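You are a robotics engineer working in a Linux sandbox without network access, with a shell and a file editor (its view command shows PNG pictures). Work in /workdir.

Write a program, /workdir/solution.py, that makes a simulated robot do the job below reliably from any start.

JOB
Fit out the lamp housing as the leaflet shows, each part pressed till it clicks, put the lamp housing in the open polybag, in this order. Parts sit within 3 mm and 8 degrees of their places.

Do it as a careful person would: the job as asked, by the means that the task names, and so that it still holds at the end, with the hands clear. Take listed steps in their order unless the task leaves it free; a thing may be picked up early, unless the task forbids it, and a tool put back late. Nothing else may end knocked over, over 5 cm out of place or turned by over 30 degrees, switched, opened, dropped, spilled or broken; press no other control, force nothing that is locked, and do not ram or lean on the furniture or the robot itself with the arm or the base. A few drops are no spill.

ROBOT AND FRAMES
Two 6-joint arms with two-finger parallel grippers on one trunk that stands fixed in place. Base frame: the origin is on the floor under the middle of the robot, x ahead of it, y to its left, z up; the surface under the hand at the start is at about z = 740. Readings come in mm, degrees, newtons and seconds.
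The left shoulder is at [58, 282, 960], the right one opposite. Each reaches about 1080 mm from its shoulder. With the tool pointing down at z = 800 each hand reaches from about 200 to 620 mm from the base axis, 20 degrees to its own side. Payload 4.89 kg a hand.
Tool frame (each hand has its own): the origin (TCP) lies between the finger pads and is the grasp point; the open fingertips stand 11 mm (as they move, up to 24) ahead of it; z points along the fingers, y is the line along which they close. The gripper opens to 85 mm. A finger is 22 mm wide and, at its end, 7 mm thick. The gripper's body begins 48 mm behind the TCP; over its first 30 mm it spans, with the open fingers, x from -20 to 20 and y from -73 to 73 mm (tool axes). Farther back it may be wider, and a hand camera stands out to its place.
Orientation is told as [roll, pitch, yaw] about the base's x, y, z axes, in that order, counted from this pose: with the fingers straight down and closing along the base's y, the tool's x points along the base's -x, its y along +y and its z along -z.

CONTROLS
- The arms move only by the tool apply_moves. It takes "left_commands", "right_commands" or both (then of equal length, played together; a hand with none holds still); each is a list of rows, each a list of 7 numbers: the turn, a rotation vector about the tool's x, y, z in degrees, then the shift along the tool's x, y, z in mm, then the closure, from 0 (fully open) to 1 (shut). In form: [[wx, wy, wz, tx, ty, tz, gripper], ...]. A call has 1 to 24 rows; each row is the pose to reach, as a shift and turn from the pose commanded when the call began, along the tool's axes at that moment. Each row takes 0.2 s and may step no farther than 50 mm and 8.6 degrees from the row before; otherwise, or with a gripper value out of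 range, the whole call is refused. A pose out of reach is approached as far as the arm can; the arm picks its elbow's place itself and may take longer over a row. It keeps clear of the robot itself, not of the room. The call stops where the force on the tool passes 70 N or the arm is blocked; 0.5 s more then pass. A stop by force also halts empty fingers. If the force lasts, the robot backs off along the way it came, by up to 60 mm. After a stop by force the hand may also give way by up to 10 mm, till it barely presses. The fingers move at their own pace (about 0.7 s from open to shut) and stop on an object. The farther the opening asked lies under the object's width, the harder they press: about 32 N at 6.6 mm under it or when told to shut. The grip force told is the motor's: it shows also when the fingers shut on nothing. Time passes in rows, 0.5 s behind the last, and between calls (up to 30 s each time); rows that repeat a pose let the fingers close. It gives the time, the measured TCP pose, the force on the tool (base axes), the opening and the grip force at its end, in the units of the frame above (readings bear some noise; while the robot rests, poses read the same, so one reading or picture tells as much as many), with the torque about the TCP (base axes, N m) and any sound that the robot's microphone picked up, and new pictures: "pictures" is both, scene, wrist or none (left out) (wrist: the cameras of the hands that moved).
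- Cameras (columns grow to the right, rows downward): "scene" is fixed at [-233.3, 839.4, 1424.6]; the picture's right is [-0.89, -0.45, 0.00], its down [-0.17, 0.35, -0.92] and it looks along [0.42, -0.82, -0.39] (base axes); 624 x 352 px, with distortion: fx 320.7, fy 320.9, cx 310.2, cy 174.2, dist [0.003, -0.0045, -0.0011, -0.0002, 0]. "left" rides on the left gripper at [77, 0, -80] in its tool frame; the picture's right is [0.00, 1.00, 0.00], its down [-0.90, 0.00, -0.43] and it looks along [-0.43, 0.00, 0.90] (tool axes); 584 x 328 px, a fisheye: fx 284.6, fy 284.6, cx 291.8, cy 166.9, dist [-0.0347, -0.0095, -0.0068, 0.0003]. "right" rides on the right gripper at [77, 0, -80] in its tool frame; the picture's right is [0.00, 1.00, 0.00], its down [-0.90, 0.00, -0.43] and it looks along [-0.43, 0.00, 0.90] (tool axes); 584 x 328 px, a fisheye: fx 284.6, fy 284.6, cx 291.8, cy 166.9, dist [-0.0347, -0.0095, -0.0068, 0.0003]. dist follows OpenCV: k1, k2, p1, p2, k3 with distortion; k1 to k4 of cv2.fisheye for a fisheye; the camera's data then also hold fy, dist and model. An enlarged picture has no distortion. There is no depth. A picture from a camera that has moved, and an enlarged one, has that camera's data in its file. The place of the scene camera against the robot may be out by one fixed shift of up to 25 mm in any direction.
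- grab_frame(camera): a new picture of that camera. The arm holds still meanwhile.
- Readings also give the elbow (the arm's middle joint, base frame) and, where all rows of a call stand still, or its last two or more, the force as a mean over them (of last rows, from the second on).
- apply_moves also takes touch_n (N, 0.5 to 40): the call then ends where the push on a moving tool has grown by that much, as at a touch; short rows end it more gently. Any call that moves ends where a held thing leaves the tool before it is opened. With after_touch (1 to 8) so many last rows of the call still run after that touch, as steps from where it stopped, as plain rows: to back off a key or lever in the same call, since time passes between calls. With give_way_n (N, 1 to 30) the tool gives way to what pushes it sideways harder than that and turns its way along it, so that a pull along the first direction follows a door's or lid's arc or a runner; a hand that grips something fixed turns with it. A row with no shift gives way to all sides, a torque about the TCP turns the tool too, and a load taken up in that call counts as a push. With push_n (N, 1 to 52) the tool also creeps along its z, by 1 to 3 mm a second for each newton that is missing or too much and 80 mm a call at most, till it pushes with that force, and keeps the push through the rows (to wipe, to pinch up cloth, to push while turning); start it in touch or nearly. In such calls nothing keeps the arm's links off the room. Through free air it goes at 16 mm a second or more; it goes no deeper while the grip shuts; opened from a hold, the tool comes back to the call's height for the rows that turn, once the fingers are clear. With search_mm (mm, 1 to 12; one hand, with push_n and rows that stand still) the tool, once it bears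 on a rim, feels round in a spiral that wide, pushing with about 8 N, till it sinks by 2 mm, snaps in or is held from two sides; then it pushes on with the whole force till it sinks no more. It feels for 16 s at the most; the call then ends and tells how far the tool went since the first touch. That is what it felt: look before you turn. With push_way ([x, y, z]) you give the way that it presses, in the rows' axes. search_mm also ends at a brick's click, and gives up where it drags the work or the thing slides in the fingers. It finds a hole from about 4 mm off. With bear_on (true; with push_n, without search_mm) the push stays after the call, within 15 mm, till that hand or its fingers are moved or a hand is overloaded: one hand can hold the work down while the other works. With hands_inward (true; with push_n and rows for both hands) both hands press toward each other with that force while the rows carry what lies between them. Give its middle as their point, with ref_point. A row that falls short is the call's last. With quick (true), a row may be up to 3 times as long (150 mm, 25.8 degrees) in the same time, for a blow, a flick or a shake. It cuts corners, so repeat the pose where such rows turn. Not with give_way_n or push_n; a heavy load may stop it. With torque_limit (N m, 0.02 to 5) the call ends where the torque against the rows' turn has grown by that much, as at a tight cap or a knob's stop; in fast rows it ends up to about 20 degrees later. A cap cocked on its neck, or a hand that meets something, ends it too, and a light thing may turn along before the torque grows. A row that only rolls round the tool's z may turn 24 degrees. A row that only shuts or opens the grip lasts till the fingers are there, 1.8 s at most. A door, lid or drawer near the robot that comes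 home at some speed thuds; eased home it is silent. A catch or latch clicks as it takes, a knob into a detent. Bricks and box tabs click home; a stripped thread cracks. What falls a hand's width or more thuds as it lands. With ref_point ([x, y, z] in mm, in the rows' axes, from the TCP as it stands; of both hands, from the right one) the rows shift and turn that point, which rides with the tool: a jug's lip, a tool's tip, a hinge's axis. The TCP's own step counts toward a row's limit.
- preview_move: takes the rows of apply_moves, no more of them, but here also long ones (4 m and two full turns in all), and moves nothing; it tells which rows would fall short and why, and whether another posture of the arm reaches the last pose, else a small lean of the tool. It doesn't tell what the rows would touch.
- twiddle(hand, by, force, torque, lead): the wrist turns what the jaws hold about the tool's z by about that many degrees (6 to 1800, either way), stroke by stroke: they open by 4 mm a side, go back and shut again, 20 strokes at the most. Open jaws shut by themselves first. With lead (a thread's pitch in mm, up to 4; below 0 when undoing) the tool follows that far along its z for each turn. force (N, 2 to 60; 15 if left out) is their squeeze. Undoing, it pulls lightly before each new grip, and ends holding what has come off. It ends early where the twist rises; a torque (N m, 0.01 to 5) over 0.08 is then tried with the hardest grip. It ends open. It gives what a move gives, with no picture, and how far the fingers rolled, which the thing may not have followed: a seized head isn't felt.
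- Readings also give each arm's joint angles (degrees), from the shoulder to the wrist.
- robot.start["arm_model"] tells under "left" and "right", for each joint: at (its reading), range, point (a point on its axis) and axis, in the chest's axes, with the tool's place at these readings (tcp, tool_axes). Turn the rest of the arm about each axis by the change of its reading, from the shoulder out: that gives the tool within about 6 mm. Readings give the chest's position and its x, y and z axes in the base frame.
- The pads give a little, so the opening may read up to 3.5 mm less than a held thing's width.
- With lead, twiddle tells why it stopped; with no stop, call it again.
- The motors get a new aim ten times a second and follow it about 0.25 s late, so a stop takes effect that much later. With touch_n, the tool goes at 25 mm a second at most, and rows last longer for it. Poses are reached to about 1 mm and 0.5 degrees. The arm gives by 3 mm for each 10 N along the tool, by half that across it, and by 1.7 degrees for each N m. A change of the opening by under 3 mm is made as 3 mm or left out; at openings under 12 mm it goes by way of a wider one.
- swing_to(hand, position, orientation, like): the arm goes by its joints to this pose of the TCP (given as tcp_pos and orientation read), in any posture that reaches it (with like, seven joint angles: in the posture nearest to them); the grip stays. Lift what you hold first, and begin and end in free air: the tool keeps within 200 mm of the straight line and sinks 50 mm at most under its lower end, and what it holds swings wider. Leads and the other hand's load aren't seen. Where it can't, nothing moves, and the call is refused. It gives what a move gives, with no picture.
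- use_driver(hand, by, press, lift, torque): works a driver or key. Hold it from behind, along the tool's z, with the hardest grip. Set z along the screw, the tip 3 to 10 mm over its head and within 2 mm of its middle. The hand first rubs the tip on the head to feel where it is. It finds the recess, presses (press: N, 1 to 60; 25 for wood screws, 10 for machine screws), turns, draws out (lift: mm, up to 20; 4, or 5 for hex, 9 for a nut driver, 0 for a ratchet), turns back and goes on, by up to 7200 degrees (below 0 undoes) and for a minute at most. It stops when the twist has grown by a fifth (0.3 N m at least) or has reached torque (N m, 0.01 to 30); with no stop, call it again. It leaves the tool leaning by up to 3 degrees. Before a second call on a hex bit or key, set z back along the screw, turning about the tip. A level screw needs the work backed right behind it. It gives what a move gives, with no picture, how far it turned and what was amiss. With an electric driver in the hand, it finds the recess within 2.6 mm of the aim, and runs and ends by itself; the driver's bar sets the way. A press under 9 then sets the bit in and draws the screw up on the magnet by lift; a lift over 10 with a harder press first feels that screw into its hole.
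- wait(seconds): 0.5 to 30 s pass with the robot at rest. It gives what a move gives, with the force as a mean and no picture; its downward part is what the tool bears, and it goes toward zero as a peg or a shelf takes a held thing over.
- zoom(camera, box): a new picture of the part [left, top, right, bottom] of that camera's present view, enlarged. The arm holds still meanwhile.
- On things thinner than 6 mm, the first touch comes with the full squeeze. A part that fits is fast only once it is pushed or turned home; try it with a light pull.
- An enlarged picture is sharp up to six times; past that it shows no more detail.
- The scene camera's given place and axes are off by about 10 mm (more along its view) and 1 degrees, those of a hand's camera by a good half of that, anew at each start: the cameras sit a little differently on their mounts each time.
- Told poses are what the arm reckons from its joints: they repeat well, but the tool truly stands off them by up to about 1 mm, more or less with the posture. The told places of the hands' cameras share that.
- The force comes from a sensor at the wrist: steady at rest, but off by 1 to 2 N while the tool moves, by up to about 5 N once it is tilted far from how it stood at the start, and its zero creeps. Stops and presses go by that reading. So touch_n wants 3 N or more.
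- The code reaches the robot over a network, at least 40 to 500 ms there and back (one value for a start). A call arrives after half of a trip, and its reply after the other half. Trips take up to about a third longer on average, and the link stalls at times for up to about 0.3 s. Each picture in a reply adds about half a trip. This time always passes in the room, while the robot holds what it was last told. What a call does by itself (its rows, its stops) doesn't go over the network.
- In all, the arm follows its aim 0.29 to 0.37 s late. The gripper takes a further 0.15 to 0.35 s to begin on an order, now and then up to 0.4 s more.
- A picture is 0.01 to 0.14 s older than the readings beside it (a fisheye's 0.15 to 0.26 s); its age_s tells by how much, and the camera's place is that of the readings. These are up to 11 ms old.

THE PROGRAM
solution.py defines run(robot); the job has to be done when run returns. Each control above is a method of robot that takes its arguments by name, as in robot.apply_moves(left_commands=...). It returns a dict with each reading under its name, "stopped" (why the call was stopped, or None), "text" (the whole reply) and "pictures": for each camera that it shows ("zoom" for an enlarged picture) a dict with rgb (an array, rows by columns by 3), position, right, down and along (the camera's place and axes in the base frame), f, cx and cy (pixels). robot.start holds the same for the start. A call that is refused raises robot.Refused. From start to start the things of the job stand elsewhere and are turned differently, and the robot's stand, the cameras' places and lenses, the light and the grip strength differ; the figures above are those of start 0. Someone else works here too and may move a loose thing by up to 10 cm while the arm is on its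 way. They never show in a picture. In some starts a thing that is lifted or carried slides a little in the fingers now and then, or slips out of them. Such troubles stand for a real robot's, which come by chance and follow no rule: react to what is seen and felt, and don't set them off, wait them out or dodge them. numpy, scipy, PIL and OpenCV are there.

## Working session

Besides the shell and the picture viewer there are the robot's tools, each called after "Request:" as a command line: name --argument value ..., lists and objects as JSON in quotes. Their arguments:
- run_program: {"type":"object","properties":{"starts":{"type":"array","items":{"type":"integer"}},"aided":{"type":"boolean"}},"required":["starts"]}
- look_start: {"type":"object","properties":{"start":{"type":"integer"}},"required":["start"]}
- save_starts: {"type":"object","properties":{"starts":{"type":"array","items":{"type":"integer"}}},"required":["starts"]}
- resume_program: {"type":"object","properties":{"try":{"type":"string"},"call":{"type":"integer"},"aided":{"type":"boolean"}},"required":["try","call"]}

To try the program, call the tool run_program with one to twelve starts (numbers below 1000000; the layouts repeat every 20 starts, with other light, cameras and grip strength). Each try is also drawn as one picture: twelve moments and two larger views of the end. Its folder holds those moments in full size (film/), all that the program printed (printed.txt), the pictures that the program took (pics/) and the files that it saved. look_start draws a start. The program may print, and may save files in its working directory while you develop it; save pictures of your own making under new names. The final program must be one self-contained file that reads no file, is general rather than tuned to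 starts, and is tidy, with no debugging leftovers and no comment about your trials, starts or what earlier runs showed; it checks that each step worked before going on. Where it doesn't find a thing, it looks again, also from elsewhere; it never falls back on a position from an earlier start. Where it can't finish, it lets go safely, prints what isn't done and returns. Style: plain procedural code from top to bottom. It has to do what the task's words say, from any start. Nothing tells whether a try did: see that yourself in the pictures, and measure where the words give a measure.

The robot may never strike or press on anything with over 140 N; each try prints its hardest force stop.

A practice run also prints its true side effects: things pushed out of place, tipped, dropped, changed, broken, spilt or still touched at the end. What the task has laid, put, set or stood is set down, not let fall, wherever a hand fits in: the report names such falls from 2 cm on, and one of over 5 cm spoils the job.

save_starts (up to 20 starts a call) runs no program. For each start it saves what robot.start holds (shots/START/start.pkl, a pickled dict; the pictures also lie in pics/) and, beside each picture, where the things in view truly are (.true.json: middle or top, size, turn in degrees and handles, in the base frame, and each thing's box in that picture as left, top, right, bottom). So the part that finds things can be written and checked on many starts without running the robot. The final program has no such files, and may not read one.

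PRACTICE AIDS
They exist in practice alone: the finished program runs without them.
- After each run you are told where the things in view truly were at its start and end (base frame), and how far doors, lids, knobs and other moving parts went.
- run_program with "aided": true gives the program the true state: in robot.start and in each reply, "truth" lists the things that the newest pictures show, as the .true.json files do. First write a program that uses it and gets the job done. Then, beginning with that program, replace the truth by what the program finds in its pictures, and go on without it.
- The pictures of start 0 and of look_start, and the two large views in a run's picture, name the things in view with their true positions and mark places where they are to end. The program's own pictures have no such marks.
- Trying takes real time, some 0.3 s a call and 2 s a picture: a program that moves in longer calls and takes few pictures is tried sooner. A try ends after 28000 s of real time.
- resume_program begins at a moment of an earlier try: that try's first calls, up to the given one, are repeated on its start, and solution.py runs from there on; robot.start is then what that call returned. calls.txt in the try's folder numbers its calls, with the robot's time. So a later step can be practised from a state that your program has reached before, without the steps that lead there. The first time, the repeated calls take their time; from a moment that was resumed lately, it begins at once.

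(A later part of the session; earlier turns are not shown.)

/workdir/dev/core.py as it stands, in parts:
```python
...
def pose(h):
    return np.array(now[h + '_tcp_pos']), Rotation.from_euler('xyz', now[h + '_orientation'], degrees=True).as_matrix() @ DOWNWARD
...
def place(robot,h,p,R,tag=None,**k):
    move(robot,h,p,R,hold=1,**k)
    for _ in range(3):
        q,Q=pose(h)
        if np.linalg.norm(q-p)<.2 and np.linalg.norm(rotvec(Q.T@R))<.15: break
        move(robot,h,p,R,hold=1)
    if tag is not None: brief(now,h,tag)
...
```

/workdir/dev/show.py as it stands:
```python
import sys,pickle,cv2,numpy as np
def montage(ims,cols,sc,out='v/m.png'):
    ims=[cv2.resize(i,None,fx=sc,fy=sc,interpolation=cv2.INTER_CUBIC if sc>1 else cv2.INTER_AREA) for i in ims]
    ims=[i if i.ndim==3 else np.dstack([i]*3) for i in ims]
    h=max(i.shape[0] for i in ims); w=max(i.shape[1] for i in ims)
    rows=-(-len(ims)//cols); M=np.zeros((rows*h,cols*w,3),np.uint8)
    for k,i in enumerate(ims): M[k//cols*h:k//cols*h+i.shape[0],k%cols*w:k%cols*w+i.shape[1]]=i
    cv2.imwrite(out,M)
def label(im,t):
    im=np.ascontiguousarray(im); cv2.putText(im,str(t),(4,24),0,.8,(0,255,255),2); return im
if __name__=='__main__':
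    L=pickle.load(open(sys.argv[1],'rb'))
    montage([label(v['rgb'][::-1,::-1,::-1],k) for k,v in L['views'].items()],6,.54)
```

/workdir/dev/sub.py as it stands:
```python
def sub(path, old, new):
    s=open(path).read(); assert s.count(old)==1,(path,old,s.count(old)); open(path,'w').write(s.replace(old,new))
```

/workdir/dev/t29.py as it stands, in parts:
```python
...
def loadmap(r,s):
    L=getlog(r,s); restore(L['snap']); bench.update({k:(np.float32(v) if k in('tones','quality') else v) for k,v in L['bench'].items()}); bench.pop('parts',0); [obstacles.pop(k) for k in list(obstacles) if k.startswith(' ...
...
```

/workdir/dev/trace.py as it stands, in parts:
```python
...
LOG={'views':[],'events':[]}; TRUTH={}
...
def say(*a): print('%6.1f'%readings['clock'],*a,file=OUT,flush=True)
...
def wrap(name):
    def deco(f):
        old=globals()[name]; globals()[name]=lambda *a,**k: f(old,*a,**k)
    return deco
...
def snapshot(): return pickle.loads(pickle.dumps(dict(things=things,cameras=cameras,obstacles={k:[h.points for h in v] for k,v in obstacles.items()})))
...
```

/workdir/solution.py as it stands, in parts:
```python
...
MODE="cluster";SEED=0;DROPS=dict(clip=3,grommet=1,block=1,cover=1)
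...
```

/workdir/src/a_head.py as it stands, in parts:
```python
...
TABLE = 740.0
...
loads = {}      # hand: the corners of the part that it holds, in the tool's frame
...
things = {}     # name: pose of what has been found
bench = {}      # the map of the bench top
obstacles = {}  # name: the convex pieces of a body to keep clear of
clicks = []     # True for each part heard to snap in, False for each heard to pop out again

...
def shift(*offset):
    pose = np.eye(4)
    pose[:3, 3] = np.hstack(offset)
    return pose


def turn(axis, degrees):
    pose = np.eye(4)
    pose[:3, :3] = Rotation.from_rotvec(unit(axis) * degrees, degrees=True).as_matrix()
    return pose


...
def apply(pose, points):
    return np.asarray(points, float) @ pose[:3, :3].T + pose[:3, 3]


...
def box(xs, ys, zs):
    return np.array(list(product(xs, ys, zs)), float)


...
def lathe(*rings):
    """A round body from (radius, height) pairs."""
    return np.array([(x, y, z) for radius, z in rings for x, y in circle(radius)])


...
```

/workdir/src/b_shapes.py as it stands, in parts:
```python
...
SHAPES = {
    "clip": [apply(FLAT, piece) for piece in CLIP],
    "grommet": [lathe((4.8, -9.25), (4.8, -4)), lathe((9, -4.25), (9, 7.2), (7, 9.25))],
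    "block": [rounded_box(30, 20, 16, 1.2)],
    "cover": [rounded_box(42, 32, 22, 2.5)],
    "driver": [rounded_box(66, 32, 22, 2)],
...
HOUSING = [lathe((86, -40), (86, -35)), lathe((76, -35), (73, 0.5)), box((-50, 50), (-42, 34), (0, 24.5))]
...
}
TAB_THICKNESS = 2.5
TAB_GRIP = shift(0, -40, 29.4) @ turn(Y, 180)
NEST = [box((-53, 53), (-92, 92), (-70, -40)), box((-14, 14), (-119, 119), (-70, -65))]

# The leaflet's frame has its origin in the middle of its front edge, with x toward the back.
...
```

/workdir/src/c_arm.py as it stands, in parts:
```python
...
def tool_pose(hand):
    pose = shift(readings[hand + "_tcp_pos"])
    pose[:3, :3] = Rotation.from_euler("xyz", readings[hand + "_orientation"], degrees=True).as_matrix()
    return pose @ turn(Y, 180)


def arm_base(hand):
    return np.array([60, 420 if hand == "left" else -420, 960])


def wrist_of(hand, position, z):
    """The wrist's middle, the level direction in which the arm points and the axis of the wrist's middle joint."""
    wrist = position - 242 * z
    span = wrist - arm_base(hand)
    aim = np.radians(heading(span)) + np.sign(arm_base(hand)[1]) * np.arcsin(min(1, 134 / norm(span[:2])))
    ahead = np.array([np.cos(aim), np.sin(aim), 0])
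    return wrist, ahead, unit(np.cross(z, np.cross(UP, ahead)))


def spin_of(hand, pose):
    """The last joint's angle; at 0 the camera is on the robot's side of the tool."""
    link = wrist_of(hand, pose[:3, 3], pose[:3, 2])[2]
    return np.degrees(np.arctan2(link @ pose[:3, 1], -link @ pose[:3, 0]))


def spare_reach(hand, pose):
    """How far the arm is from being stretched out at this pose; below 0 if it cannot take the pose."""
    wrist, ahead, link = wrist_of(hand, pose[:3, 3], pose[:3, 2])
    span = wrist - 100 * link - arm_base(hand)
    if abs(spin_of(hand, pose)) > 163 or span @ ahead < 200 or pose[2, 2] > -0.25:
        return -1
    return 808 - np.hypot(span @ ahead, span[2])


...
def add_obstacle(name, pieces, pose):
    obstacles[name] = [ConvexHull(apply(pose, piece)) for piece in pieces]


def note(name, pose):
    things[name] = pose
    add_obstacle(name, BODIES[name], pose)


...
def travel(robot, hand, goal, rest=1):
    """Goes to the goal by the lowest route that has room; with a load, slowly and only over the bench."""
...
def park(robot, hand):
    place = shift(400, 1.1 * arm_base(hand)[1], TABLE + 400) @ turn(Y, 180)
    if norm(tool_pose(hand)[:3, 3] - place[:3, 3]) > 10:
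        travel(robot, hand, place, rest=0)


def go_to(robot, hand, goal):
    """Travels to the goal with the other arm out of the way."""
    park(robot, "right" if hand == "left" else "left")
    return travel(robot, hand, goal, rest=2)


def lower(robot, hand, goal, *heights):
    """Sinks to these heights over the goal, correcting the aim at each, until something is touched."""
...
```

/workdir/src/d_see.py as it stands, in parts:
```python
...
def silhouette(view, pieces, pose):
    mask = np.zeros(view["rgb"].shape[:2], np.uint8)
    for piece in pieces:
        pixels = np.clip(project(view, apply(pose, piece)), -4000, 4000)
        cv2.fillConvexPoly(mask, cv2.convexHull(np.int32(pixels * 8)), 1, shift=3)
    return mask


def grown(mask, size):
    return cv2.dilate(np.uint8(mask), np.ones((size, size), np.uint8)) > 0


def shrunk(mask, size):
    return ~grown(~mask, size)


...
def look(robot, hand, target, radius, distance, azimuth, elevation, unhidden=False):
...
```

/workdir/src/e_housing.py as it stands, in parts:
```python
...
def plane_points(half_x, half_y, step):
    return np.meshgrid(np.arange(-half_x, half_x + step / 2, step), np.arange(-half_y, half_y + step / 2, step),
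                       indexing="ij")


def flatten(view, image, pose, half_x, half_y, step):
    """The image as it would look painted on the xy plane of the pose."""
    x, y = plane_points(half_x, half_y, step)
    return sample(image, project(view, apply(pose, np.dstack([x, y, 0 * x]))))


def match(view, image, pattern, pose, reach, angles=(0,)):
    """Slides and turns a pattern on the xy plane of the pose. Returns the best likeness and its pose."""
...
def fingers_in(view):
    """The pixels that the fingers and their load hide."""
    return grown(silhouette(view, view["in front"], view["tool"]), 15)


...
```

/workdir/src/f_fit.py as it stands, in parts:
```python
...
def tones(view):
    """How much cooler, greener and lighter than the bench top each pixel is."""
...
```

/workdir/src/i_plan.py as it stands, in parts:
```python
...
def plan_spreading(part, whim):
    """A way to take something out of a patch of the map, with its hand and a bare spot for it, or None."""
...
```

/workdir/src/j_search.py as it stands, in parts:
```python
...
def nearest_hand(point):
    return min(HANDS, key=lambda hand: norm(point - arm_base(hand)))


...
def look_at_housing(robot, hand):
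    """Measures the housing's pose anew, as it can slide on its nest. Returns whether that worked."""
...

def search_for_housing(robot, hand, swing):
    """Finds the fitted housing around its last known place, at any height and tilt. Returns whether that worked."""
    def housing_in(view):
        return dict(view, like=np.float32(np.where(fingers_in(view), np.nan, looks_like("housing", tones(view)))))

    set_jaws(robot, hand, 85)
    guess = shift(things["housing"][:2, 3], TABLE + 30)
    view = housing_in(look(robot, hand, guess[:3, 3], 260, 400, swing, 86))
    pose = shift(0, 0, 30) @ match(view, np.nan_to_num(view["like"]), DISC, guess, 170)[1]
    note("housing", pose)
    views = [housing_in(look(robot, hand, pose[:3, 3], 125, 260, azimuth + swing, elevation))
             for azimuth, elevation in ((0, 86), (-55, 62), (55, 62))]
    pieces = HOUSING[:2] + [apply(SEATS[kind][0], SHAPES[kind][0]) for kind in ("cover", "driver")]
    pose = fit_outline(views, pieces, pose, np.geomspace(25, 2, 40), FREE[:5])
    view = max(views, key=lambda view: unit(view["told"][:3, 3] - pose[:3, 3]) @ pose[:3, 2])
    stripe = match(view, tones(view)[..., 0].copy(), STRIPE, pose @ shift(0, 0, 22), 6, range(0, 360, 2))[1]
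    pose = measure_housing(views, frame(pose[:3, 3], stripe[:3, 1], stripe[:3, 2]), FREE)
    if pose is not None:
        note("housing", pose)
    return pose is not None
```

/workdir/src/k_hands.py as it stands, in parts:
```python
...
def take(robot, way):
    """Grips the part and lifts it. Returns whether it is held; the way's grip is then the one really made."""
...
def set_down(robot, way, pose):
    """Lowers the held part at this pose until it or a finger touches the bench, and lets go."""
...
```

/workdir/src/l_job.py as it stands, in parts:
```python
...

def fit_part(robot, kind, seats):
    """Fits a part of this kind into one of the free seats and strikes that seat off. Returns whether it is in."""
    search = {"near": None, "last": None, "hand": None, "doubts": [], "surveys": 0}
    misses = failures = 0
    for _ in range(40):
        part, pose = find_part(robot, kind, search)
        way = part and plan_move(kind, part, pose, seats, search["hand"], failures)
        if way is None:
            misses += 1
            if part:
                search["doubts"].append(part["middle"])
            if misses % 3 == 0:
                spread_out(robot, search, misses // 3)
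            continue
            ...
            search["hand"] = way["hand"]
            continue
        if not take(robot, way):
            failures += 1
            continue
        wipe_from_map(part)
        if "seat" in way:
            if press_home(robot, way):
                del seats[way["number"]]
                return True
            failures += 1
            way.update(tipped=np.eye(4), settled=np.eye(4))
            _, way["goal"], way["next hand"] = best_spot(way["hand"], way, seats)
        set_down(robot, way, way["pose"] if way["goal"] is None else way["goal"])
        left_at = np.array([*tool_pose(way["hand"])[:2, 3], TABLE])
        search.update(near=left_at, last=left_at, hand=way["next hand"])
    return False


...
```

```bash
cd /workdir; cat dev/trace.py; cat dev/chaos.py; cat dev/t29.py; cat dev/sum.sh dev/br.sh dev/tr.sh
```

```text
# ======== dev trace
import pickle, time
np.set_printoptions(precision=1,suppress=True,linewidth=200)
LOG={'views':[],'events':[]}; TRUTH={}
OUT=open('trace.txt','w')
def say(*a): print('%6.1f'%readings['clock'],*a,file=OUT,flush=True)
def note_truth(r):
    if r.get('truth'):
        for name in {t['name'] for t in r['truth']}: TRUTH[name]=[t for t in r['truth'] if t['name']==name]
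def wrap(name):
    def deco(f):
        old=globals()[name]; globals()[name]=lambda *a,**k: f(old,*a,**k)
    return deco
@wrap('play')
def _(old,robot,hand,steps,**o):
    r=old(robot,hand,steps,**o); LOG['calls']=LOG.get('calls',0)+1
    extra=[l for l in r['text'].split('\n') if not l.startswith(('left_','right_','chest','clock')) and 'allow a turn' not in l and 'changed by as much' not in l]
    rep=[l for l in extra if 'so far' in l]
    if rep==LOG.get('rep'): extra=[l for l in extra if l not in rep]
    LOG['rep']=rep
    if extra: say('   !',hand,tool_pose(hand)[:3,3],'F',r[hand+'_wrist_force'],'o',r[hand+'_opening'],extra)
    return r
@wrap('photograph')
def _(old,robot,hand,target,radius):
    got={}
    class Spy:
        def zoom(self,**k): got.update(robot.zoom(**k)); return got
    v=old(Spy(),hand,target,radius); v['truth']=got.get('truth'); LOG['calls']=LOG.get('calls',0)+1
    v['n']=len(LOG['views']); LOG['views'].append(dict(v,rgb=cv2.imencode('.png',v['rgb'])[1],clock=readings['clock'],call=LOG['calls'])); return v
@wrap('viewpoint')
def _(old,*a):
    p=old(*a)
    if p is None: say('NO VIEWPOINT',a)
    return p
def snapshot(): return pickle.loads(pickle.dumps(dict(things=things,cameras=cameras,obstacles={k:[h.points for h in v] for k,v in obstacles.items()})))
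@wrap('survey')
def _(old,robot):
    ok=old(robot); say('survey',ok,{k:(v[:2,3].round().tolist(),round(heading(v[:3,0]))) for k,v in things.items()},[(min(p['misfits'],key=p['misfits'].get),p['middle'][:2].round().tolist()) for p in bench.get('parts',[])]); return ok
@wrap('find_pose')
def _(old,kind,views,part):
    s,P=old(kind,views,part); LOG['events'].append(('pose',kind,[v['n'] for v in views],{k:v for k,v in part.items() if k!='inside'},s,P,snapshot()))
    say('pose',kind,views[0]['hand'],'%.2f'%s,None if P is None else (P[:3,3],(P[2,:3]*100).round(),round(heading(P[:3,0]))),'views',[v['n'] for v in views],'call',LOG['calls']); return s,P
@wrap('plan_move')
def _(old,*a):
    w=old(*a)
    if w is None: say('NO PLAN')
    else: say('plan','%s cost %.1f close %s tilt %.0f open +%.0f %s'%(w['hand'],w['cost'],'xyz'[np.argmax(abs(w['grip'][:3,1]))],angle_between((w['pose']@w['grip'])[:3,2],-UP),w['opening']-w['width'],'SEAT %d'%w['number'] if 'seat' in w else 'roll %.0f to %s next %s'%(norm(rotation_vector(w['tipped'])),w['goal'][:2,3].round(),w['next hand'])))
    return w
@wrap('still_there')
def _(old,robot,hand,kind,pose):
    ok=old(robot,hand,kind,pose); LOG['events'].append(('there',kind,[len(LOG['views'])-1],None,ok,pose,snapshot()))
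    if not ok: say('NOT THERE view',len(LOG['views'])-1)
    return ok
@wrap('take')
def _(old,robot,way):
    g=way['grip']; ok=old(robot,way); h=way['hand']; say('take' if ok else 'TAKE FAILED','o',readings[h+'_opening'],'grip N',readings[h+'_finger_force'],'missed',(inv(g)@way['grip'])[:3,3],'call',LOG['calls']); return ok
@wrap('look_at_housing')
def _(old,robot,hand):
    H=things['housing']; n=len(LOG['views']); ok=old(robot,hand); D=inv(H)@things['housing']
    LOG['events'].append(('housing',LOG.get('kind'),list(range(n,len(LOG['views']))),None,ok,LOG.get('grip'),snapshot()))
    say('housing',ok,D[:2,3],'%.1f'%heading(D[:3,0]),'views',list(range(n,len(LOG['views'])))); return ok
@wrap('search_for_housing')
def _(old,robot,hand,swing):
    n=len(LOG['views']); ok=old(robot,hand,swing); P=things['housing']; LOG['events'].append(('housing',None,list(range(n,len(LOG['views']))),None,ok,None,snapshot()))
    say('search housing',ok,apply(P,[0,0,-7.8]),'tilt %.1f yaw %.1f'%(angle_between(P[:3,2],UP),heading(P[:3,0])),'views',n); return ok
@wrap('find_bag')
def _(old,views):
    l,P=old(views); say('bag %.2f'%l,P[:2,3],round(heading(P[:3,0])),'view',views[0]['n']); return l,P
@wrap('carry_housing')
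def _(old,robot,hand):
    r=old(robot,hand); say('carried' if r else 'CARRY FAILED'); return r
@wrap('plan_spreading')
def _(old,part,whim):
    w=old(part,whim); say('SPREAD',part['middle'][:2].round(),'view',len(LOG['views'])-1,None if w is None else '%s width %.0f cost %.2f at %s to %s'%(w['hand'],w['width'],w['cost'],(w['pose']@w['grip'])[:2,3].round(),w['goal'][:2,3].round())); return w
@wrap('lower')
def _(old,robot,hand,goal,*hs):
    r=old(robot,hand,goal,*hs)
    if hand in loads or jaws[hand]==0 or r: say('   lower',tool_pose(hand)[:3,3]-goal[:3,3],'F',readings[hand+'_wrist_force'],'touch' if r else 'free')
    return r
@wrap('feel_seat')
def _(old,robot,way,offset):
    r=old(robot,way,offset); hand=way['hand']; LOG['goal']=things['housing']@way['seat']@way['grip']
    say('   lower',tool_pose(hand)[:3,3]-LOG['goal'][:3,3],'%.0fN'%(push_of(hand)-r[1])); return r
@wrap('press')
def _(old,robot,hand,unloaded,depth):
    old(robot,hand,unloaded,depth); say('press' if clicked() else 'PRESS FAILED',tool_pose(hand)[:3,3]-LOG['goal'][:3,3],'F',readings[hand+'_wrist_force'])
@wrap('press_home')
def _(old,robot,way):
    LOG['kind'],LOG['grip']=way['kind'],way['grip']; r=old(robot,way); LOG['kind']=None
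    if not r: say('SEAT FAILED')
    return r
@wrap('run')
def _(old,robot):
    try: old(robot)
    finally:
        LOG['bench']={k:(np.float16(v) if k in('tones','quality') else v) for k,v in bench.items() if k not in('space','inland','parts')}; LOG['snap']=snapshot()
        say('END cpu %.0f'%time.process_time(),'calls',LOG.get('calls')); pickle.dump(LOG,open('log.pkl','wb'))


# ======== dev chaos: drop parts on purpose
CHAOS={'left':dict(DROPS),'rng':None}
@wrap('take')
def _(old,robot,way):
    ok=old(robot,way)
    if CHAOS['rng'] is None: CHAOS['rng']=np.random.default_rng(int(abs(robot.start['left_tcp_pos'][0])*10+robot.start['right_tcp_pos'][2]*10)+SEED)
    CHAOS['armed']=ok and CHAOS['left'].get(way.get('kind'),0)>0 and 'seat' in way; CHAOS['way']=way
    return ok
@wrap('travel')
def _(old,robot,hand,goal,rest=1):
    if not (CHAOS.get('armed') and hand in loads): return old(robot,hand,goal,rest)
    CHAOS['armed']=False; way=CHAOS['way']; rng=CHAOS['rng']; CHAOS['left'][way['kind']]-=1
    if MODE=='tumble':
        P=tool_pose(hand); Q=P@turn(Y,rng.choice([-1,1])*rng.uniform(30,50))
        if spare_reach(hand,Q)<0: Q=P@inv(inv(P)@Q)
        move(robot,hand,shift(0,0,rng.uniform(30,60))@P); move(robot,hand,shift(0,0,tool_pose(hand)[2,3]-P[2,3])@Q)
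    elif MODE=='cluster':
        n=bench['parts'][rng.integers(len(bench['parts']))]; edge=map_points()[grown(n['inside'],7)&~grown(n['inside'],5)]; e=edge[rng.integers(len(edge))]
        P=tool_pose(hand); c=apply(P,loads[hand].mean(0)); low=apply(P,np.vstack([loads[hand],gripper_points(85)]))[:,2].min()
        old(robot,hand,shift(e[:2]-c[:2],n['floor']+26-low)@P,2); say('CHAOS beside',min(n['misfits'],key=n['misfits'].get),n['middle'][:2].round())
    else:
        old(robot,hand,shift(*rng.uniform(-40,40,2),rng.uniform(0,15))@goal,rest)
    set_jaws(robot,hand,85); set_jaws(robot,hand,0); say('CHAOS drop',way['kind'],tool_pose(hand)[:3,3]); return 'left the tool'
import sys
args=sys.argv[1:]; sys.argv=sys.argv[:1]
exec(open('dev/ev.py').read().split('def crop')[0])
def loadmap(r,s):
    L=getlog(r,s); restore(L['snap']); bench.update({k:(np.float32(v) if k in('tones','quality') else v) for k,v in L['bench'].items()}); bench.pop('parts',0); [obstacles.pop(k) for k in list(obstacles) if k.startswith('part')]; read_map(); return L
def mapimage():
    t=bench['tones']; m=np.uint8(np.clip(np.dstack([t[...,2]*90+128+150*t[...,0],t[...,2]*90+128,t[...,2]*90+128-150*t[...,0]]),0,255)); m[bench['quality']==0]=0
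    for p in bench['parts']: m[p['inside']&~shrunk(p['inside'],3)]=(0,255,0)
    return m
if args:
  ims=[]
  for a in args:
    r,s=map(int,a.split(':')); loadmap(r,s); ims.append(mapimage()[120:640,380:1000][::-1,::-1])
    for p in bench['parts']: print(p['middle'][:2].round(),len(p['ground']),round(p['ragged'],2),{k[:3]:round(float(v),2) for k,v in p['misfits'].items()})
  montage(ims,2,1.3)
#!/bin/sh
# sum.sh RUN : one line per start + anomalies
for d in runs/0$1_start* runs/$1_start*; do [ -f $d/trace.txt ] || continue
echo "== $d $(grep END $d/trace.txt) snaps $(grep -c 'snap' $d/trace.txt) $(cat $d/printed.txt | tail -2 | cut -c1-200)"
grep -E "SPREAD|FAILED|NO |NOT |False|left the tool|pop|thud|CHAOS|blocked|short|pose .* 0\.[0-7]" $d/trace.txt | sed -e 's/array(//g; s/  */ /g; s/; the commanded pose.*//' | cut -c1-${W:-130} | head -${N:-12}
done
#!/bin/sh
# brief trace: br.sh RUN START from to
sh dev/tr.sh $1 $2 ${3:-0} ${4:-99999} | grep -v -E "^ *[0-9.]* (take o|housing True|press |! .*snap)" | sed -e 's/ call [0-9]*//; s/views \[\([0-9]*\),[^]]*\]/v\1/; s/open +10 //; s/pose //; s/plan //' | cut -c1-${W:-120}
#!/bin/sh
# tr.sh RUN START [from] [to] : compact trace
grep -v "so far" runs/0$1_start$2/trace.txt | awk -v a=${3:-0} -v b=${4:-99999} '$1+0>=a && $1+0<=b' | sed -e 's/array(//g; s/\])/]/g; s/  */ /g; s/\[ /[/g; s/ \]/]/g; s/; the commanded pose is now the measured one//' | awk '/lower/{sub(/F \[.*\] touch/,"");sub(/ *[0-9.]* lower/,"");printf "%s", $0; l=1; next} {if(l)print ""; l=0; print}' | cut -c1-${W:-220}
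```

```bash
cd /workdir; python3 dev/t29.py 36:5 36:16; ls runs/036_start12 | head -20
```

```text
[ 895. -154.] 4035 0.18 {'cli': 1.79, 'gro': 2.25, 'blo': 2.39, 'cov': 1.17, 'dri': 0.59}
[661. 426.] 877 0.04 {'cli': 1.77, 'gro': 1.94, 'blo': 0.18, 'cov': 1.21, 'dri': 1.29}
[678. 229.] 2726 0.02 {'cli': 1.48, 'gro': 1.94, 'blo': 2.07, 'cov': 0.88, 'dri': 0.1}
[603. 290.] 1609 0.04 {'cli': 0.98, 'gro': 1.25, 'blo': 1.56, 'cov': 0.16, 'dri': 0.65}
[ 922. -198.] 380 0.14 {'cli': 0.75, 'gro': 0.33, 'blo': 1.84, 'cov': 0.68, 'dri': 1.08}
[753. 235.] 120 0.25 {'cli': 0.76, 'gro': 0.64, 'blo': 2.06, 'cov': 1.21, 'dri': 1.61}
[702. 164.] 1962 0.04 {'cli': 1.01, 'gro': 1.41, 'blo': 1.74, 'cov': 0.35, 'dri': 0.44}
[701. 410.] 3076 0.03 {'cli': 1.51, 'gro': 1.9, 'blo': 2.05, 'cov': 0.81, 'dri': 0.32}
[642. 110.] 346 0.03 {'cli': 0.56, 'gro': 0.23, 'blo': 1.51, 'cov': 0.71, 'dri': 1.11}
[584. -76.] 326 3.08 {'cli': 1.26, 'gro': 1.97, 'blo': 2.09, 'cov': 1.12, 'dri': 0.71}
[522.  72.] 822 0.03 {'cli': 1.75, 'gro': 1.99, 'blo': 0.11, 'cov': 1.27, 'dri': 1.22}
calls.txt
film
film.png
log.pkl
pics
printed.txt
solution.py
trace.txt
```

View /workdir/v/m.png

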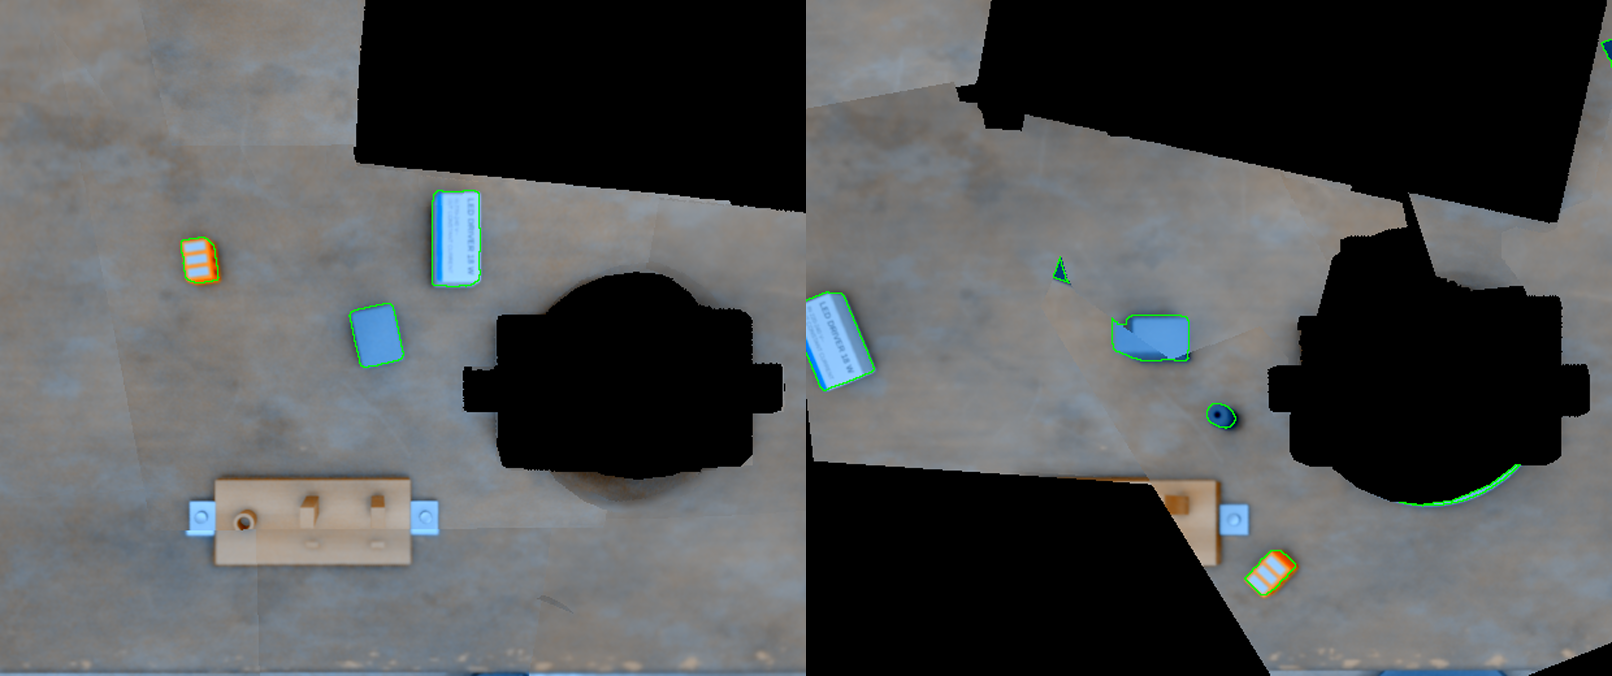

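```bash
cd /workdir; sh dev/br.sh 36 5 | grep -v -E "out of reach|NO VIEWPOINT" | head -70
```

```text
 24.9 bag 0.85 [565.1 -188.5] 0 view 1
 75.8 bag 0.81 [560.2 -192.5] 1 view 1
 75.8 survey True {'housing': ([562.0, 100.0], 0), 'nest': ([562.0, 100.0], 0), 'leaflet': ([720.0, 94.0], -6), 'bag': (
 102.6 clip left 0.91 ([389. , 366.1, 746.9], [-0., 100., -0.], 50) v19
 102.6 left cost 4.0 close x tilt 0 roll 50 to [547. 355.] next left
 [0.2 0.2 1.3] 
 153.4 clip left 0.92 ([547.5, 351.4, 744.1], [0., 0., 100.], -158) v24
 153.4 left cost 0.0 close y tilt 24 SEAT 0
 174.1 CHAOS beside block [660. 425.]
 177.9 CHAOS drop clip [676.5 437.5 793.9]
 177.9 SEAT FAILED
 196.7 clip right 0.94 ([794.6, 391.7, 746.9], [0., 100., -0.], 84) v29
 196.7 left cost 6.6 close x tilt 10 roll 54 to [572. 380.] next left
 219.0 clip left 0.90 ([795.4, 389.6, 746.9], [0., 100., -0.], 84) v33
 219.0 left cost 4.6 close x tilt 10 roll 54 to [572. 380.] next left
 [0.1 -0. 0.8] 
 261.3 clip left 0.92 ([569.9, 380.8, 744.1], [0., 0., 100.], 87) v38
 261.3 left cost 0.1 close y tilt 24 SEAT 0
 285.4 CHAOS beside clip [659. 458.]
 289.2 CHAOS drop clip [678.7 449.3 793.4]
 289.2 SEAT FAILED
 308.4 clip right 0.91 ([689.7, 478.9, 743.3], [-19., 0., -98.], 130) v43
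 308.4 left cost 19.9 close y tilt 14 roll 0 to [572. 380.] next left
 330.8 clip left 0.88 ([691.8, 478.3, 743.3], [-19., 0., -98.], 130) v47
 330.8 left cost 17.9 close y tilt 14 roll 0 to [572. 380.] next left
 [0.3 -0. 2.3] 
 375.3 clip left 0.88 ([571.1, 380.3, 743.3], [-19., 0., -98.], 128) v52
 375.3 left cost 4.4 close y tilt 50 roll 108 to [672. 330.] next left
 [-0.2 -0.5 0.6] 
 421.5 clip left 0.89 ([665.6, 337.9, 744.1], [-0., 0., 100.], -50) v57
 421.5 left cost 0.5 close y tilt 23 SEAT 0
 449.4 CHAOS beside driver [816. -138.]
 451.7 CHAOS drop clip [866.5 -153.4 824.5]
 451.7 SEAT FAILED
 477.7 clip right 0.90 ([823.6, -169.8, 743.3], [-19., 0., -98.], -62) v62
 477.7 right cost 15.2 close y tilt 36 roll 0 to [672. 330.] next left
 [0.5 -0. 2.6] 
 533.6 clip left 0.89 ([671.7, 328.2, 743.3], [-19., 0., -98.], -150) v67
 533.6 left cost 5.5 close y tilt 34 roll 108 to [572. 380.] next left
 [0.2 0.5 -0.8] 
 584.8 clip left 0.93 ([578.3, 379.7, 744.1], [0., -0., 100.], 178) v72
 584.8 left cost 2.4 close y tilt 24 SEAT 0
 [0.3 -0. 1.] 8N
 643.7 clip left 0.87 ([661.4, 457.5, 743.3], [-19., 0., -98.], 162) v78
 643.7 left cost 16.3 close y tilt 14 roll 0 to [672. 330.] next left
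 [0.3 -0.3 2.5] 
 686.2 clip left 0.88 ([671.5, 329. , 743.3], [-19., 0., -98.], -166) v83
 686.2 left cost 13.5 close y tilt 14 roll 0 to [572. 380.] next left
 [-0.1 0.5 2.7] 
 727.3 clip left 0.88 ([571.9, 380.1, 743.3], [-19., 0., -98.], -137) v88
 727.3 left cost 4.0 close y tilt 50 roll 108 to [672. 330.] next left
 [0.6 -0.3 -0.8] 
 772.3 clip left 0.88 ([665.6, 323.4, 744.1], [-0., 0., 100.], 39) v93
 772.3 left cost 0.0 close y tilt 23 SEAT 1
 [0.5 -0.1 0.4] 8N
 833.5 grommet left 0.93 ([657.9, 228.2, 749.3], [-0., 0., 100.], 17) v99
 833.5 left cost 0.0 close x tilt 0 SEAT 0
 858.5 CHAOS beside cover [984. 319.]
 860.6 ! left [948.1 290.3 916.1] F [0.3, -0.6, -0.8] o 85.2 ['heard: thud']
 862.7 CHAOS drop grommet [948.1 290.3 916.1]
 862.7 SEAT FAILED
 880.1 grommet right 0.00 ([1011.4, 328.5, 749.2], [0., 0., 100.], 0) v104
 896.0 SPREAD [956. 260.] view 109 None
 972.2 SPREAD [996. -242.] view 129 right width 13 cost -0.06 at [957. -250.] to [672. 230.]
 995.4 TAKE FAILED o 22.8 grip N 0.0 missed [-0. 0. 0.]
1020.1 grommet left 0.50 ([600.7, 298.4, 749.6], [77., 0., 64.], 0) v133
1028.0 SPREAD [410. 112.] view 137 right width 37 cost -0.76 at [399. 118.] to [672. 230.]
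 [-0.1 -0.1 0.5] 
1135.6 grommet left 0.83 ([924.6, 287.2, 749.], [100., 0., -0.], -83) v151
1135.6 NO PLAN
```

```bash
cd /workdir; cat > dev/t31.py <<'EOF'
import sys
args=sys.argv[1:]; sys.argv=sys.argv[:1]
exec(open('dev/t29.py').read().split("if args:")[0].replace("args=sys.argv[1:]; sys.argv=sys.argv[:1]",""))
ims=[]
for a in args:
    r,s=map(int,a.split(':')); L=loadmap(r,s)
    vs=[getview(L,i) for i in range(1,8)] if 'getview' in globals() else None
    print([k for k in globals() if 'view' in k.lower()][:20]); break
EOF
cat dev/ev.py | head -40; cat dev/t26.py
```

```text
import sys,pickle,glob,time
sys.path.insert(0,'dev')
from show import *
exec(''.join(open(f).read() for f in sorted(glob.glob('src/[a-y]_*.py'))))
np.set_printoptions(precision=2,suppress=True,linewidth=170)
def bgr(v): return np.ascontiguousarray(v['rgb'][...,::-1])
def overlay(v,pieces,pose,im=None,col=(0,255,0)):
    if im is None: im=(255*(bgr(v)/255)**.7).astype(np.uint8)
    for u,w in project(v,outline(v,pieces,pose,200)[0]): cv2.circle(im,(int(round(u)),int(round(w))),1,col,-1)
    return im
def getlog(r,s): return pickle.load(open(f'runs/{r:03d}_start{s}/log.pkl','rb'))
def view(L,n):
    v=dict(L['views'][n]); v['rgb']=cv2.imdecode(v['rgb'],1)
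    if 'in front' not in v: v['in front']=finger_shape(v['opening'])
    return v
def restore(snap):
    things.clear(); things.update(snap['things']); cameras.update(snap['cameras']); obstacles.clear()
    for k,v in snap['obstacles'].items(): obstacles[k]=[ConvexHull(p) for p in v]
def crop(v,im,p,r):
    u,w=project(v,p); h=r*v['f']/norm(p-v['told'][:3,3])
    return cv2.warpAffine(im,np.float32([[150/h,0,150-u*150/h],[0,150/h,150-w*150/h]]),(300,300),flags=cv2.INTER_CUBIC)
def show(L,e,tag=''):
    what,kind,ns,part,s,P,snap=e; restore(snap); out=[]
    for n in ns:
        v=view(L,n)
        if what=='housing':
            if kind is None: out.append(label(cv2.resize(bgr(v),(300,300)),f'{tag}{n}')); continue
            pose=v['tool']@inv(P)
        else: pose=P if P is not None else shift(part['middle'])
        out.append(label(crop(v,overlay(v,SHAPES[kind],pose),pose[:3,3],48 if kind=='driver' else 34),f'{tag}{n}'))
    return out
if __name__=='__main__':
    ims=[]
    for a in sys.argv[1:]:
        r,s,sel=a.split(':'); L=getlog(int(r),s)
        for e in L['events']:
            if sel==e[0] or sel==e[0]+e[1].__str__() or any(str(n) in sel.split(',') for n in e[2]): ims+=show(L,e,s+'/')
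    montage(ims,min(6,len(ims)),1)
# show views: t26.py cols scale RUN:START:v,v,v
import sys
args=sys.argv[1:]; sys.argv=sys.argv[:1]
exec(open('dev/ev.py').read().split('def crop')[0])
ims=[]
for a in args[2:]:
    r,s,ns=a.split(':'); L=getlog(int(r),s)
    ims+=[label(bgr(view(L,int(n))),f'{s}/{n}') for n in ns.split(',')]
montage(ims,int(args[0]),float(args[1]))
```

```bash
cd /workdir; python3 dev/t26.py 4 0.6 36:5:2,4,5,6,104,109,129,151 
```

```text
(no output)
```

View /workdir/v/m.png

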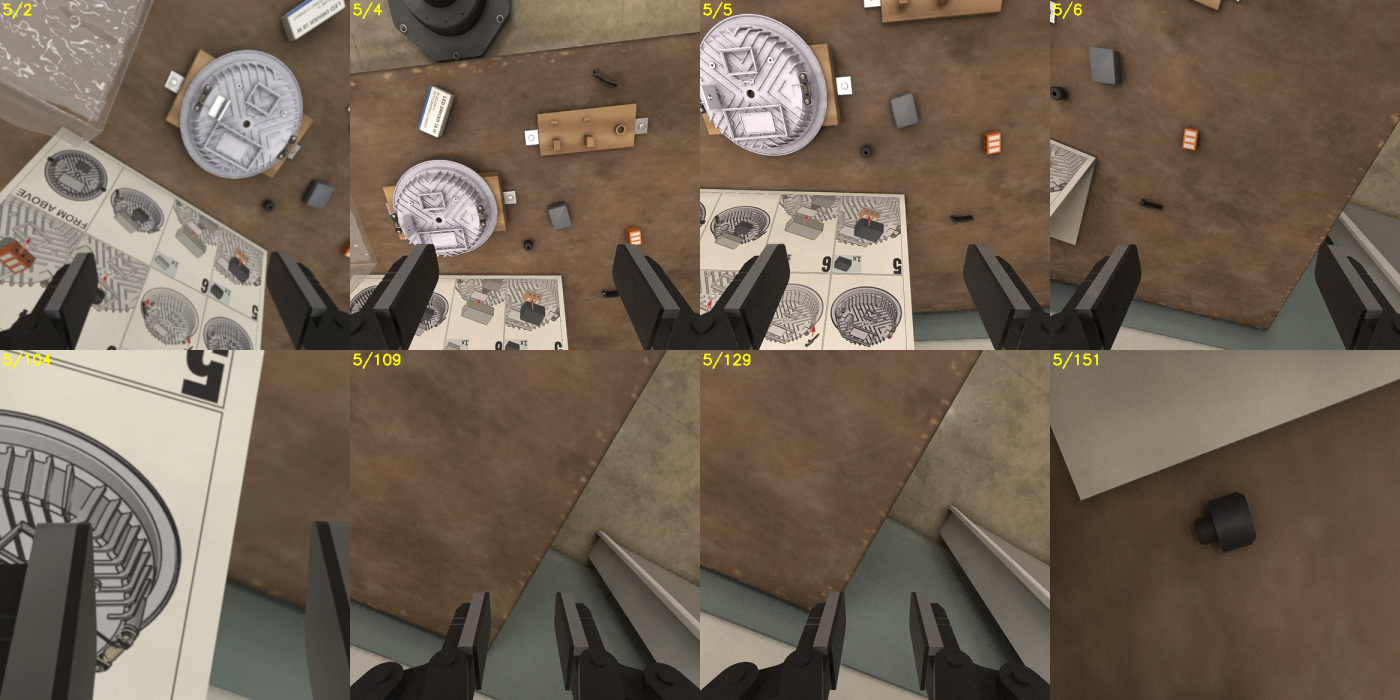

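```bash
cd /workdir; cat > dev/t32.py <<'EOF'
import glob,re,numpy as np
n=0;rows=[]
for f in sorted(glob.glob('runs/0[123]*_start*/trace.txt')):
    T=open(f).read()
    m=re.search(r"'housing': \(\[([-\d.]+), ([-\d.]+)\]",T)
    if not m: continue
    H=np.array(m.groups(),float); n+=1; kind=None;take=None;plan=''
    for l in T.split('\n'):
        k=re.match(r"\s*[\d.]+ pose (\w+) \w+ [\d.]+ \(array\(\[([^\]]*)\]",l)
        if k: kind=k.group(1); src=np.array(k.group(2).split(','),float)
        if ' plan ' in l: plan=l
        if ' take o' in l: take=float(l.split()[0])
        if 'left the tool' in l or 'has left' in l:
            p=np.array(re.search(r"! \w+ \[([^\]]*)\]",l).group(1).split(),float)
            rows.append((f[5:-10],kind,'seat' if 'SEAT' in plan else 'roll',round(float(l.split()[0])-take,1) if take else None,int(np.linalg.norm(p[:2]-src[:2])),int(np.linalg.norm(p[:2]-H)),int(p[2]-740)))
print(n,'tries',len(rows),'slips')
seen=set()
for r in rows:
    key=(r[0][4:],r[1])
    if key in seen: continue
    seen.add(key); print(*r)
EOF
python3 dev/t32.py
```

```text
58 tries 24 slips
021_start46 cover seat 3.8 243 169 124
024_start44 cover seat 2.3 85 276 125
024_start53 clip roll 1.7 45 286 79
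024_start54 clip roll 2.7 190 287 76
024_start57 clip roll 2.5 162 176 80
024_start59 clip roll 7.3 346 366 60
025_start7 clip roll 76.9 12 201 28
034_start61 clip seat 25.4 21 177 72
034_start63 clip roll 5.7 57 271 39
034_start66 clip roll 2.8 173 214 62
034_start68 clip roll 3.1 136 268 79
034_start69 clip roll None 5 301 66
035_start66 cover seat 1.8 40 335 119
035_start71 clip roll 1.8 100 375 71
036_start12 clip roll 52.5 17 149 26
036_start16 clip seat 6.0 429 33 104
```

```bash
cd /workdir; grep -h "out of reach" runs/03[4-6]_start*/trace.txt runs/02[45]_start*/trace.txt | sed -e 's/^ *[0-9.]* *! //; s/F \[[^]]*\]//; s/  */ /g' | cut -c1-260 | awk '{k=$1 int($3/20) int($4/20); if(!(k in s)){s[k]=1; print}}' | head -12; echo; grep -c "out of reach" runs/03[4-6]_start*/trace.txt runs/02[45]_start*/trace.txt | grep -v ":0"; sh dev/br.sh 36 12 | grep -v -E "out of reach|NO VIEWPOINT" | sed -n '1,200p' | awk '/382/{c++} c>=1 && n++<12'
```

```text
right [401.1 319.7 952.3] o 85.1 ['right hand out of reach, approached as far as the arm can: row 20 (row 20: the arm would meet the other arm; short by 23.0 mm and 0.0 degrees)']
right [404.7 321.2 952.2] o 52.8 ['right hand out of reach, approached as far as the arm can: row 20 (row 20: the arm would meet the other arm; short by 20.0 mm and 0.0 degrees)']
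right [382.7 297.7 811.9] o 24.0 ['right hand out of reach, approached as far as the arm can: row 12 (row 12: the arm would meet the other arm; short by 3.0 mm and 7.0 degrees)']
right [380.5 300.1 808.5] o 24.0 ['right hand out of reach, approached as far as the arm can: row 2 (row 2: the arm would meet the other arm; short by 5.0 mm and 0.0 degrees)']
right [449.1 392.7 926.5] o 85.2 ['right hand out of reach, approached as far as the arm can: row 22 (row 22: the arm would meet the other arm; short by 26.0 mm and 0.0 degrees)']
left [948.2 290.3 939.7] o 17.5 ['left hand out of reach, approached as far as the arm can: row 18 (row 18: joint 3 at its end (1 is at the shoulder); short by 16.0 mm and 0.0 degrees)']
left [946.5 289.8 948.6] o 32.0 ['left hand out of reach, approached as far as the arm can: row 4 (row 4: joint 3 at its end (1 is at the shoulder); short by 8.0 mm and 0.0 degrees)']

runs/036_start12/trace.txt:159
runs/036_start2/trace.txt:1
runs/036_start5/trace.txt:2
```

```bash
cd /workdir; grep -n -E "force|70" runs/036_start5/trace.txt | grep "!" | cut -c1-260 | head; sh dev/br.sh 36 5 1130 | grep -v -E "out of reach|NO VIEWPOINT" | head -40; grep -c "NO VIEWPOINT" runs/03[456]_start*/trace.txt | grep -v ":0"
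```

```text
40: 450.4    ! left [ 868.7 -148.4  830.7] F [1.5, 2.5, 2.9] o 45.5 ['stops so far: 1, the hardest at 70 N', 'stopped in row 1 (left hand): the force on the tool passed its limit at 70 N (the readings are from after the stop); the commanded pose is now the mea
1135.6 grommet left 0.83 ([924.6, 287.2, 749.], [100., 0., -0.], -83) v151
1135.6 NO PLAN
1143.8 SPREAD [925. 294.] view 154 None
1169.7 grommet left 0.76 ([922.5, 288. , 749.], [100., -0., -0.], -37) v156
1197.9 grommet left 0.76 ([922.5, 287.9, 749.], [100., -0., 0.], -37) v160
1228.5 grommet left 0.83 ([924.5, 287.2, 749.], [100., 0., 0.], -82) v164
1228.5 NO PLAN
1236.8 SPREAD [925. 294.] view 167 None
1251.2 grommet left 0.51 ([610.7, 299.1, 749.], [100., -0., 0.], 6) v169
1282.3 grommet left 0.75 ([922.3, 288.3, 749.], [100., -0., -0.], -39) v174
1287.7 SPREAD [925. 294.] view 177 None
1336.5 grommet left 0.54 ([599.1, 297.7, 749.6], [77., -0., 64.], -179) v188
1345.7 SPREAD [925. 294.] view 192 None
1371.0 grommet left 0.75 ([922.4, 288.1, 749.], [100., -0., -0.], -39) v194
1391.0 grommet left 0.02 ([664.4, 424.3, 749.3], [0., 0., -100.], -83) v199
1398.1 SPREAD [925. 294.] view 202 None
1443.3 SPREAD [925. 294.] view 214 None
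1467.0 grommet left 0.10 ([674.9, 237.5, 749.], [100., -0., 0.], 1) v218
1473.8 SPREAD [925. 294.] view 221 None
1488.6 grommet left 0.02 ([657.3, 424.1, 749.3], [0., -0., -100.], 27) v223
1506.3 grommet left 0.48 ([598.4, 299.3, 749.], [100., 0., 0.], -59) v228
1512.3 SPREAD [925. 294.] view 231 None
1540.7 grommet left 0.87 ([924.4, 287.1, 749.], [100., 0., 0.], -82) v233
1540.7 NO PLAN
1563.2 grommet left 0.23 ([674.4, 236.9, 749.], [100., -0., 0.], -1) v238
1568.0 SPREAD [927. 293.] view 241 None
1615.9 grommet left 0.48 ([596.9, 298.8, 749.], [100., 0., 0.], -57) v252
1632.6 grommet left 0.54 ([598.9, 297.4, 749.6], [77., -0., 64.], -178) v256
1639.8 SPREAD [927. 293.] view 259 None
1645.1 END cpu 183 calls 780
runs/034_start61/trace.txt:1
runs/035_start71/trace.txt:2
runs/036_start16/trace.txt:1
runs/036_start2/trace.txt:1
runs/036_start5/trace.txt:12
```

```bash
cd /workdir; cat dev/sub.py; cp -r src /tmp/src_ctx6; cat > /tmp/e1.py <<'EOF'
import sys; sys.path.insert(0,'dev')
from sub import sub
# reach: keep clear of the parked arm
sub('src/c_arm.py','''def wrist_of(hand, position, z):''','''def other_than(hand):
    return "right" if hand == "left" else "left"


def parking(hand):
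    return shift(400, 1.1 * arm_base(hand)[1], TABLE + 400) @ turn(Y, 180)


def wrist_of(hand, position, z):''')
sub('src/c_arm.py','''    if abs(spin_of(hand, pose)) > 163 or span @ ahead < 200 or pose[2, 2] > -0.25:
        return -1
''','''    crowds_other = norm((wrist - parking(other_than(hand))[:3, 3])[:2]) < 230
    if crowds_other or abs(spin_of(hand, pose)) > 163 or span @ ahead < 200 or pose[2, 2] > -0.25:
        return -1
''')
sub('src/c_arm.py','''    place = shift(400, 1.1 * arm_base(hand)[1], TABLE + 400) @ turn(Y, 180)
    if norm(tool_pose(hand)[:3, 3] - place[:3, 3]) > 10:
        travel(robot, hand, place, rest=0)
''','''    if norm(tool_pose(hand)[:3, 3] - parking(hand)[:3, 3]) > 10:
        travel(robot, hand, parking(hand), rest=0)
''')
sub('src/c_arm.py','''    park(robot, "right" if hand == "left" else "left")''','''    park(robot, other_than(hand))''')
sub('src/a_head.py','''clicks = []  ''','''fitted = []     # the convex pieces of the parts fitted so far, in the housing's frame
clicks = []  ''')
sub('src/b_shapes.py','''TAB_THICKNESS = 2.5
''','''TAB_THICKNESS = 2.5
TAB = box((-14, 14), (-43, -24), (-3, 24.5))
DARK_FITTINGS = [box((-19, 19), (side * 59, side * 75), (-8, 0)) for side in (-1, 1)] + [lathe((6, -4), (6, -1))]
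''')
sub('src/j_search.py','''def search_for_housing(robot''','''def stray_on_housing(robot, hand):
    """What lies loose on the housing, as an entry like those of the map, or None."""
    view = look(robot, hand, things["housing"][:3, 3], 100, 260, 0, 88)
    plane, (x, y) = things["housing"] @ shift(0, 0, 5), plane_points(78, 78, 1)
    cool, _, light = flatten(view, tones(view), plane, 78, 78, 1).transpose(2, 0, 1)
    known = grown(silhouette(view, fitted + DARK_FITTINGS, things["housing"]), 13) | fingers_in(view)
    deck = (np.hypot(x, y) < 78) & (flatten(view, np.uint8(known), plane, 78, 78, 1) == 0)
    odd = deck & ((light < np.median(light[deck]) - 0.8) | (cool < -0.25))
    _, labels, stats, _ = cv2.connectedComponentsWithStats(np.uint8(shrunk(grown(grown(shrunk(odd, 3), 3), 7), 7)))
    if stats[1:, cv2.CC_STAT_AREA].max(initial=0) < 80:
        return None
    inside = labels == 1 + np.argmax(stats[1:, cv2.CC_STAT_AREA])
    ground = apply(things["housing"], np.c_[x[inside], y[inside], np.full(inside.sum(), -2)])
    return {"name": "stray", "middle": ground.mean(0), "floor": ground[0, 2], "ground": ground}


def search_for_housing(robot''')
sub('src/l_job.py','''def fit_part(robot''','''def clear_housing(robot, search, whim):
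    """Moves a part that has fallen onto the housing, if there is one, to the bench."""
    hand = search["hand"] or "left"
    stray = look_at_housing(robot, hand) and stray_on_housing(robot, hand)
    if stray:
        add_obstacle("housing", [HOUSING[0], lathe((76, -35), (73, -2)), TAB] + fitted, things["housing"])
        way = plan_spreading(stray, whim % 3)
        note("housing", things["housing"])
        if way and take(robot, way):
            set_down(robot, way, way["goal"])
            search.update(near=way["goal"][:3, 3], last=way["goal"][:3, 3], hand=nearest_hand(way["goal"][:3, 3]))


def fit_part(robot''')
sub('src/l_job.py','''    misses = failures = 0
    for _ in range(40):
''','''    misses = failures = setbacks = 0
    for _ in range(40):
        if misses + failures > setbacks:
            setbacks = misses + failures
            clear_housing(robot, search, setbacks)
''')
sub('src/l_job.py','''                del seats[way["number"]]
''','''                del seats[way["number"]]
                fitted.extend(apply(way["seat"], piece) for piece in SHAPES[kind])
''')
sub('dev/chaos.py','''    else:
        old(robot,hand,shift(*rng''','''    elif MODE=='deck':
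        P=goal; c=apply(P,loads[hand].mean(0)); a=rng.uniform(0,6.28); e=things['housing'][:2,3]+65*rng.random()**.5*np.array([np.cos(a),np.sin(a)])
        old(robot,hand,shift(e-c[:2],rng.uniform(0,15))@P,2)
    else:
        old(robot,hand,shift(*rng''')
sub('dev/trace.py','''@wrap('lower')''','''@wrap('stray_on_housing')
def _(old,robot,hand):
    p=old(robot,hand); LOG['events'].append(('stray',None,[len(LOG['views'])-1],list(fitted),p,None,snapshot()))
    say('STRAY' if p else 'deck clear',*([apply(inv(things['housing']),p['middle'])[:2].round(),len(p['ground'])] if p else []),'view',len(LOG['views'])-1); return p
@wrap('lower')''')
EOF
python3 /tmp/e1.py; sed -i 's/"SPREAD|/"SPREAD|STRAY|deck clear|/' dev/sum.sh; sh build.sh chaos 'MODE="deck";SEED=0;DROPS=dict(clip=2,grommet=1,block=1,cover=1,driver=1)'
```

```text
def sub(path, old, new):
    s=open(path).read(); assert s.count(old)==1,(path,old,s.count(old)); open(path,'w').write(s.replace(old,new))
1710 solution.py
```

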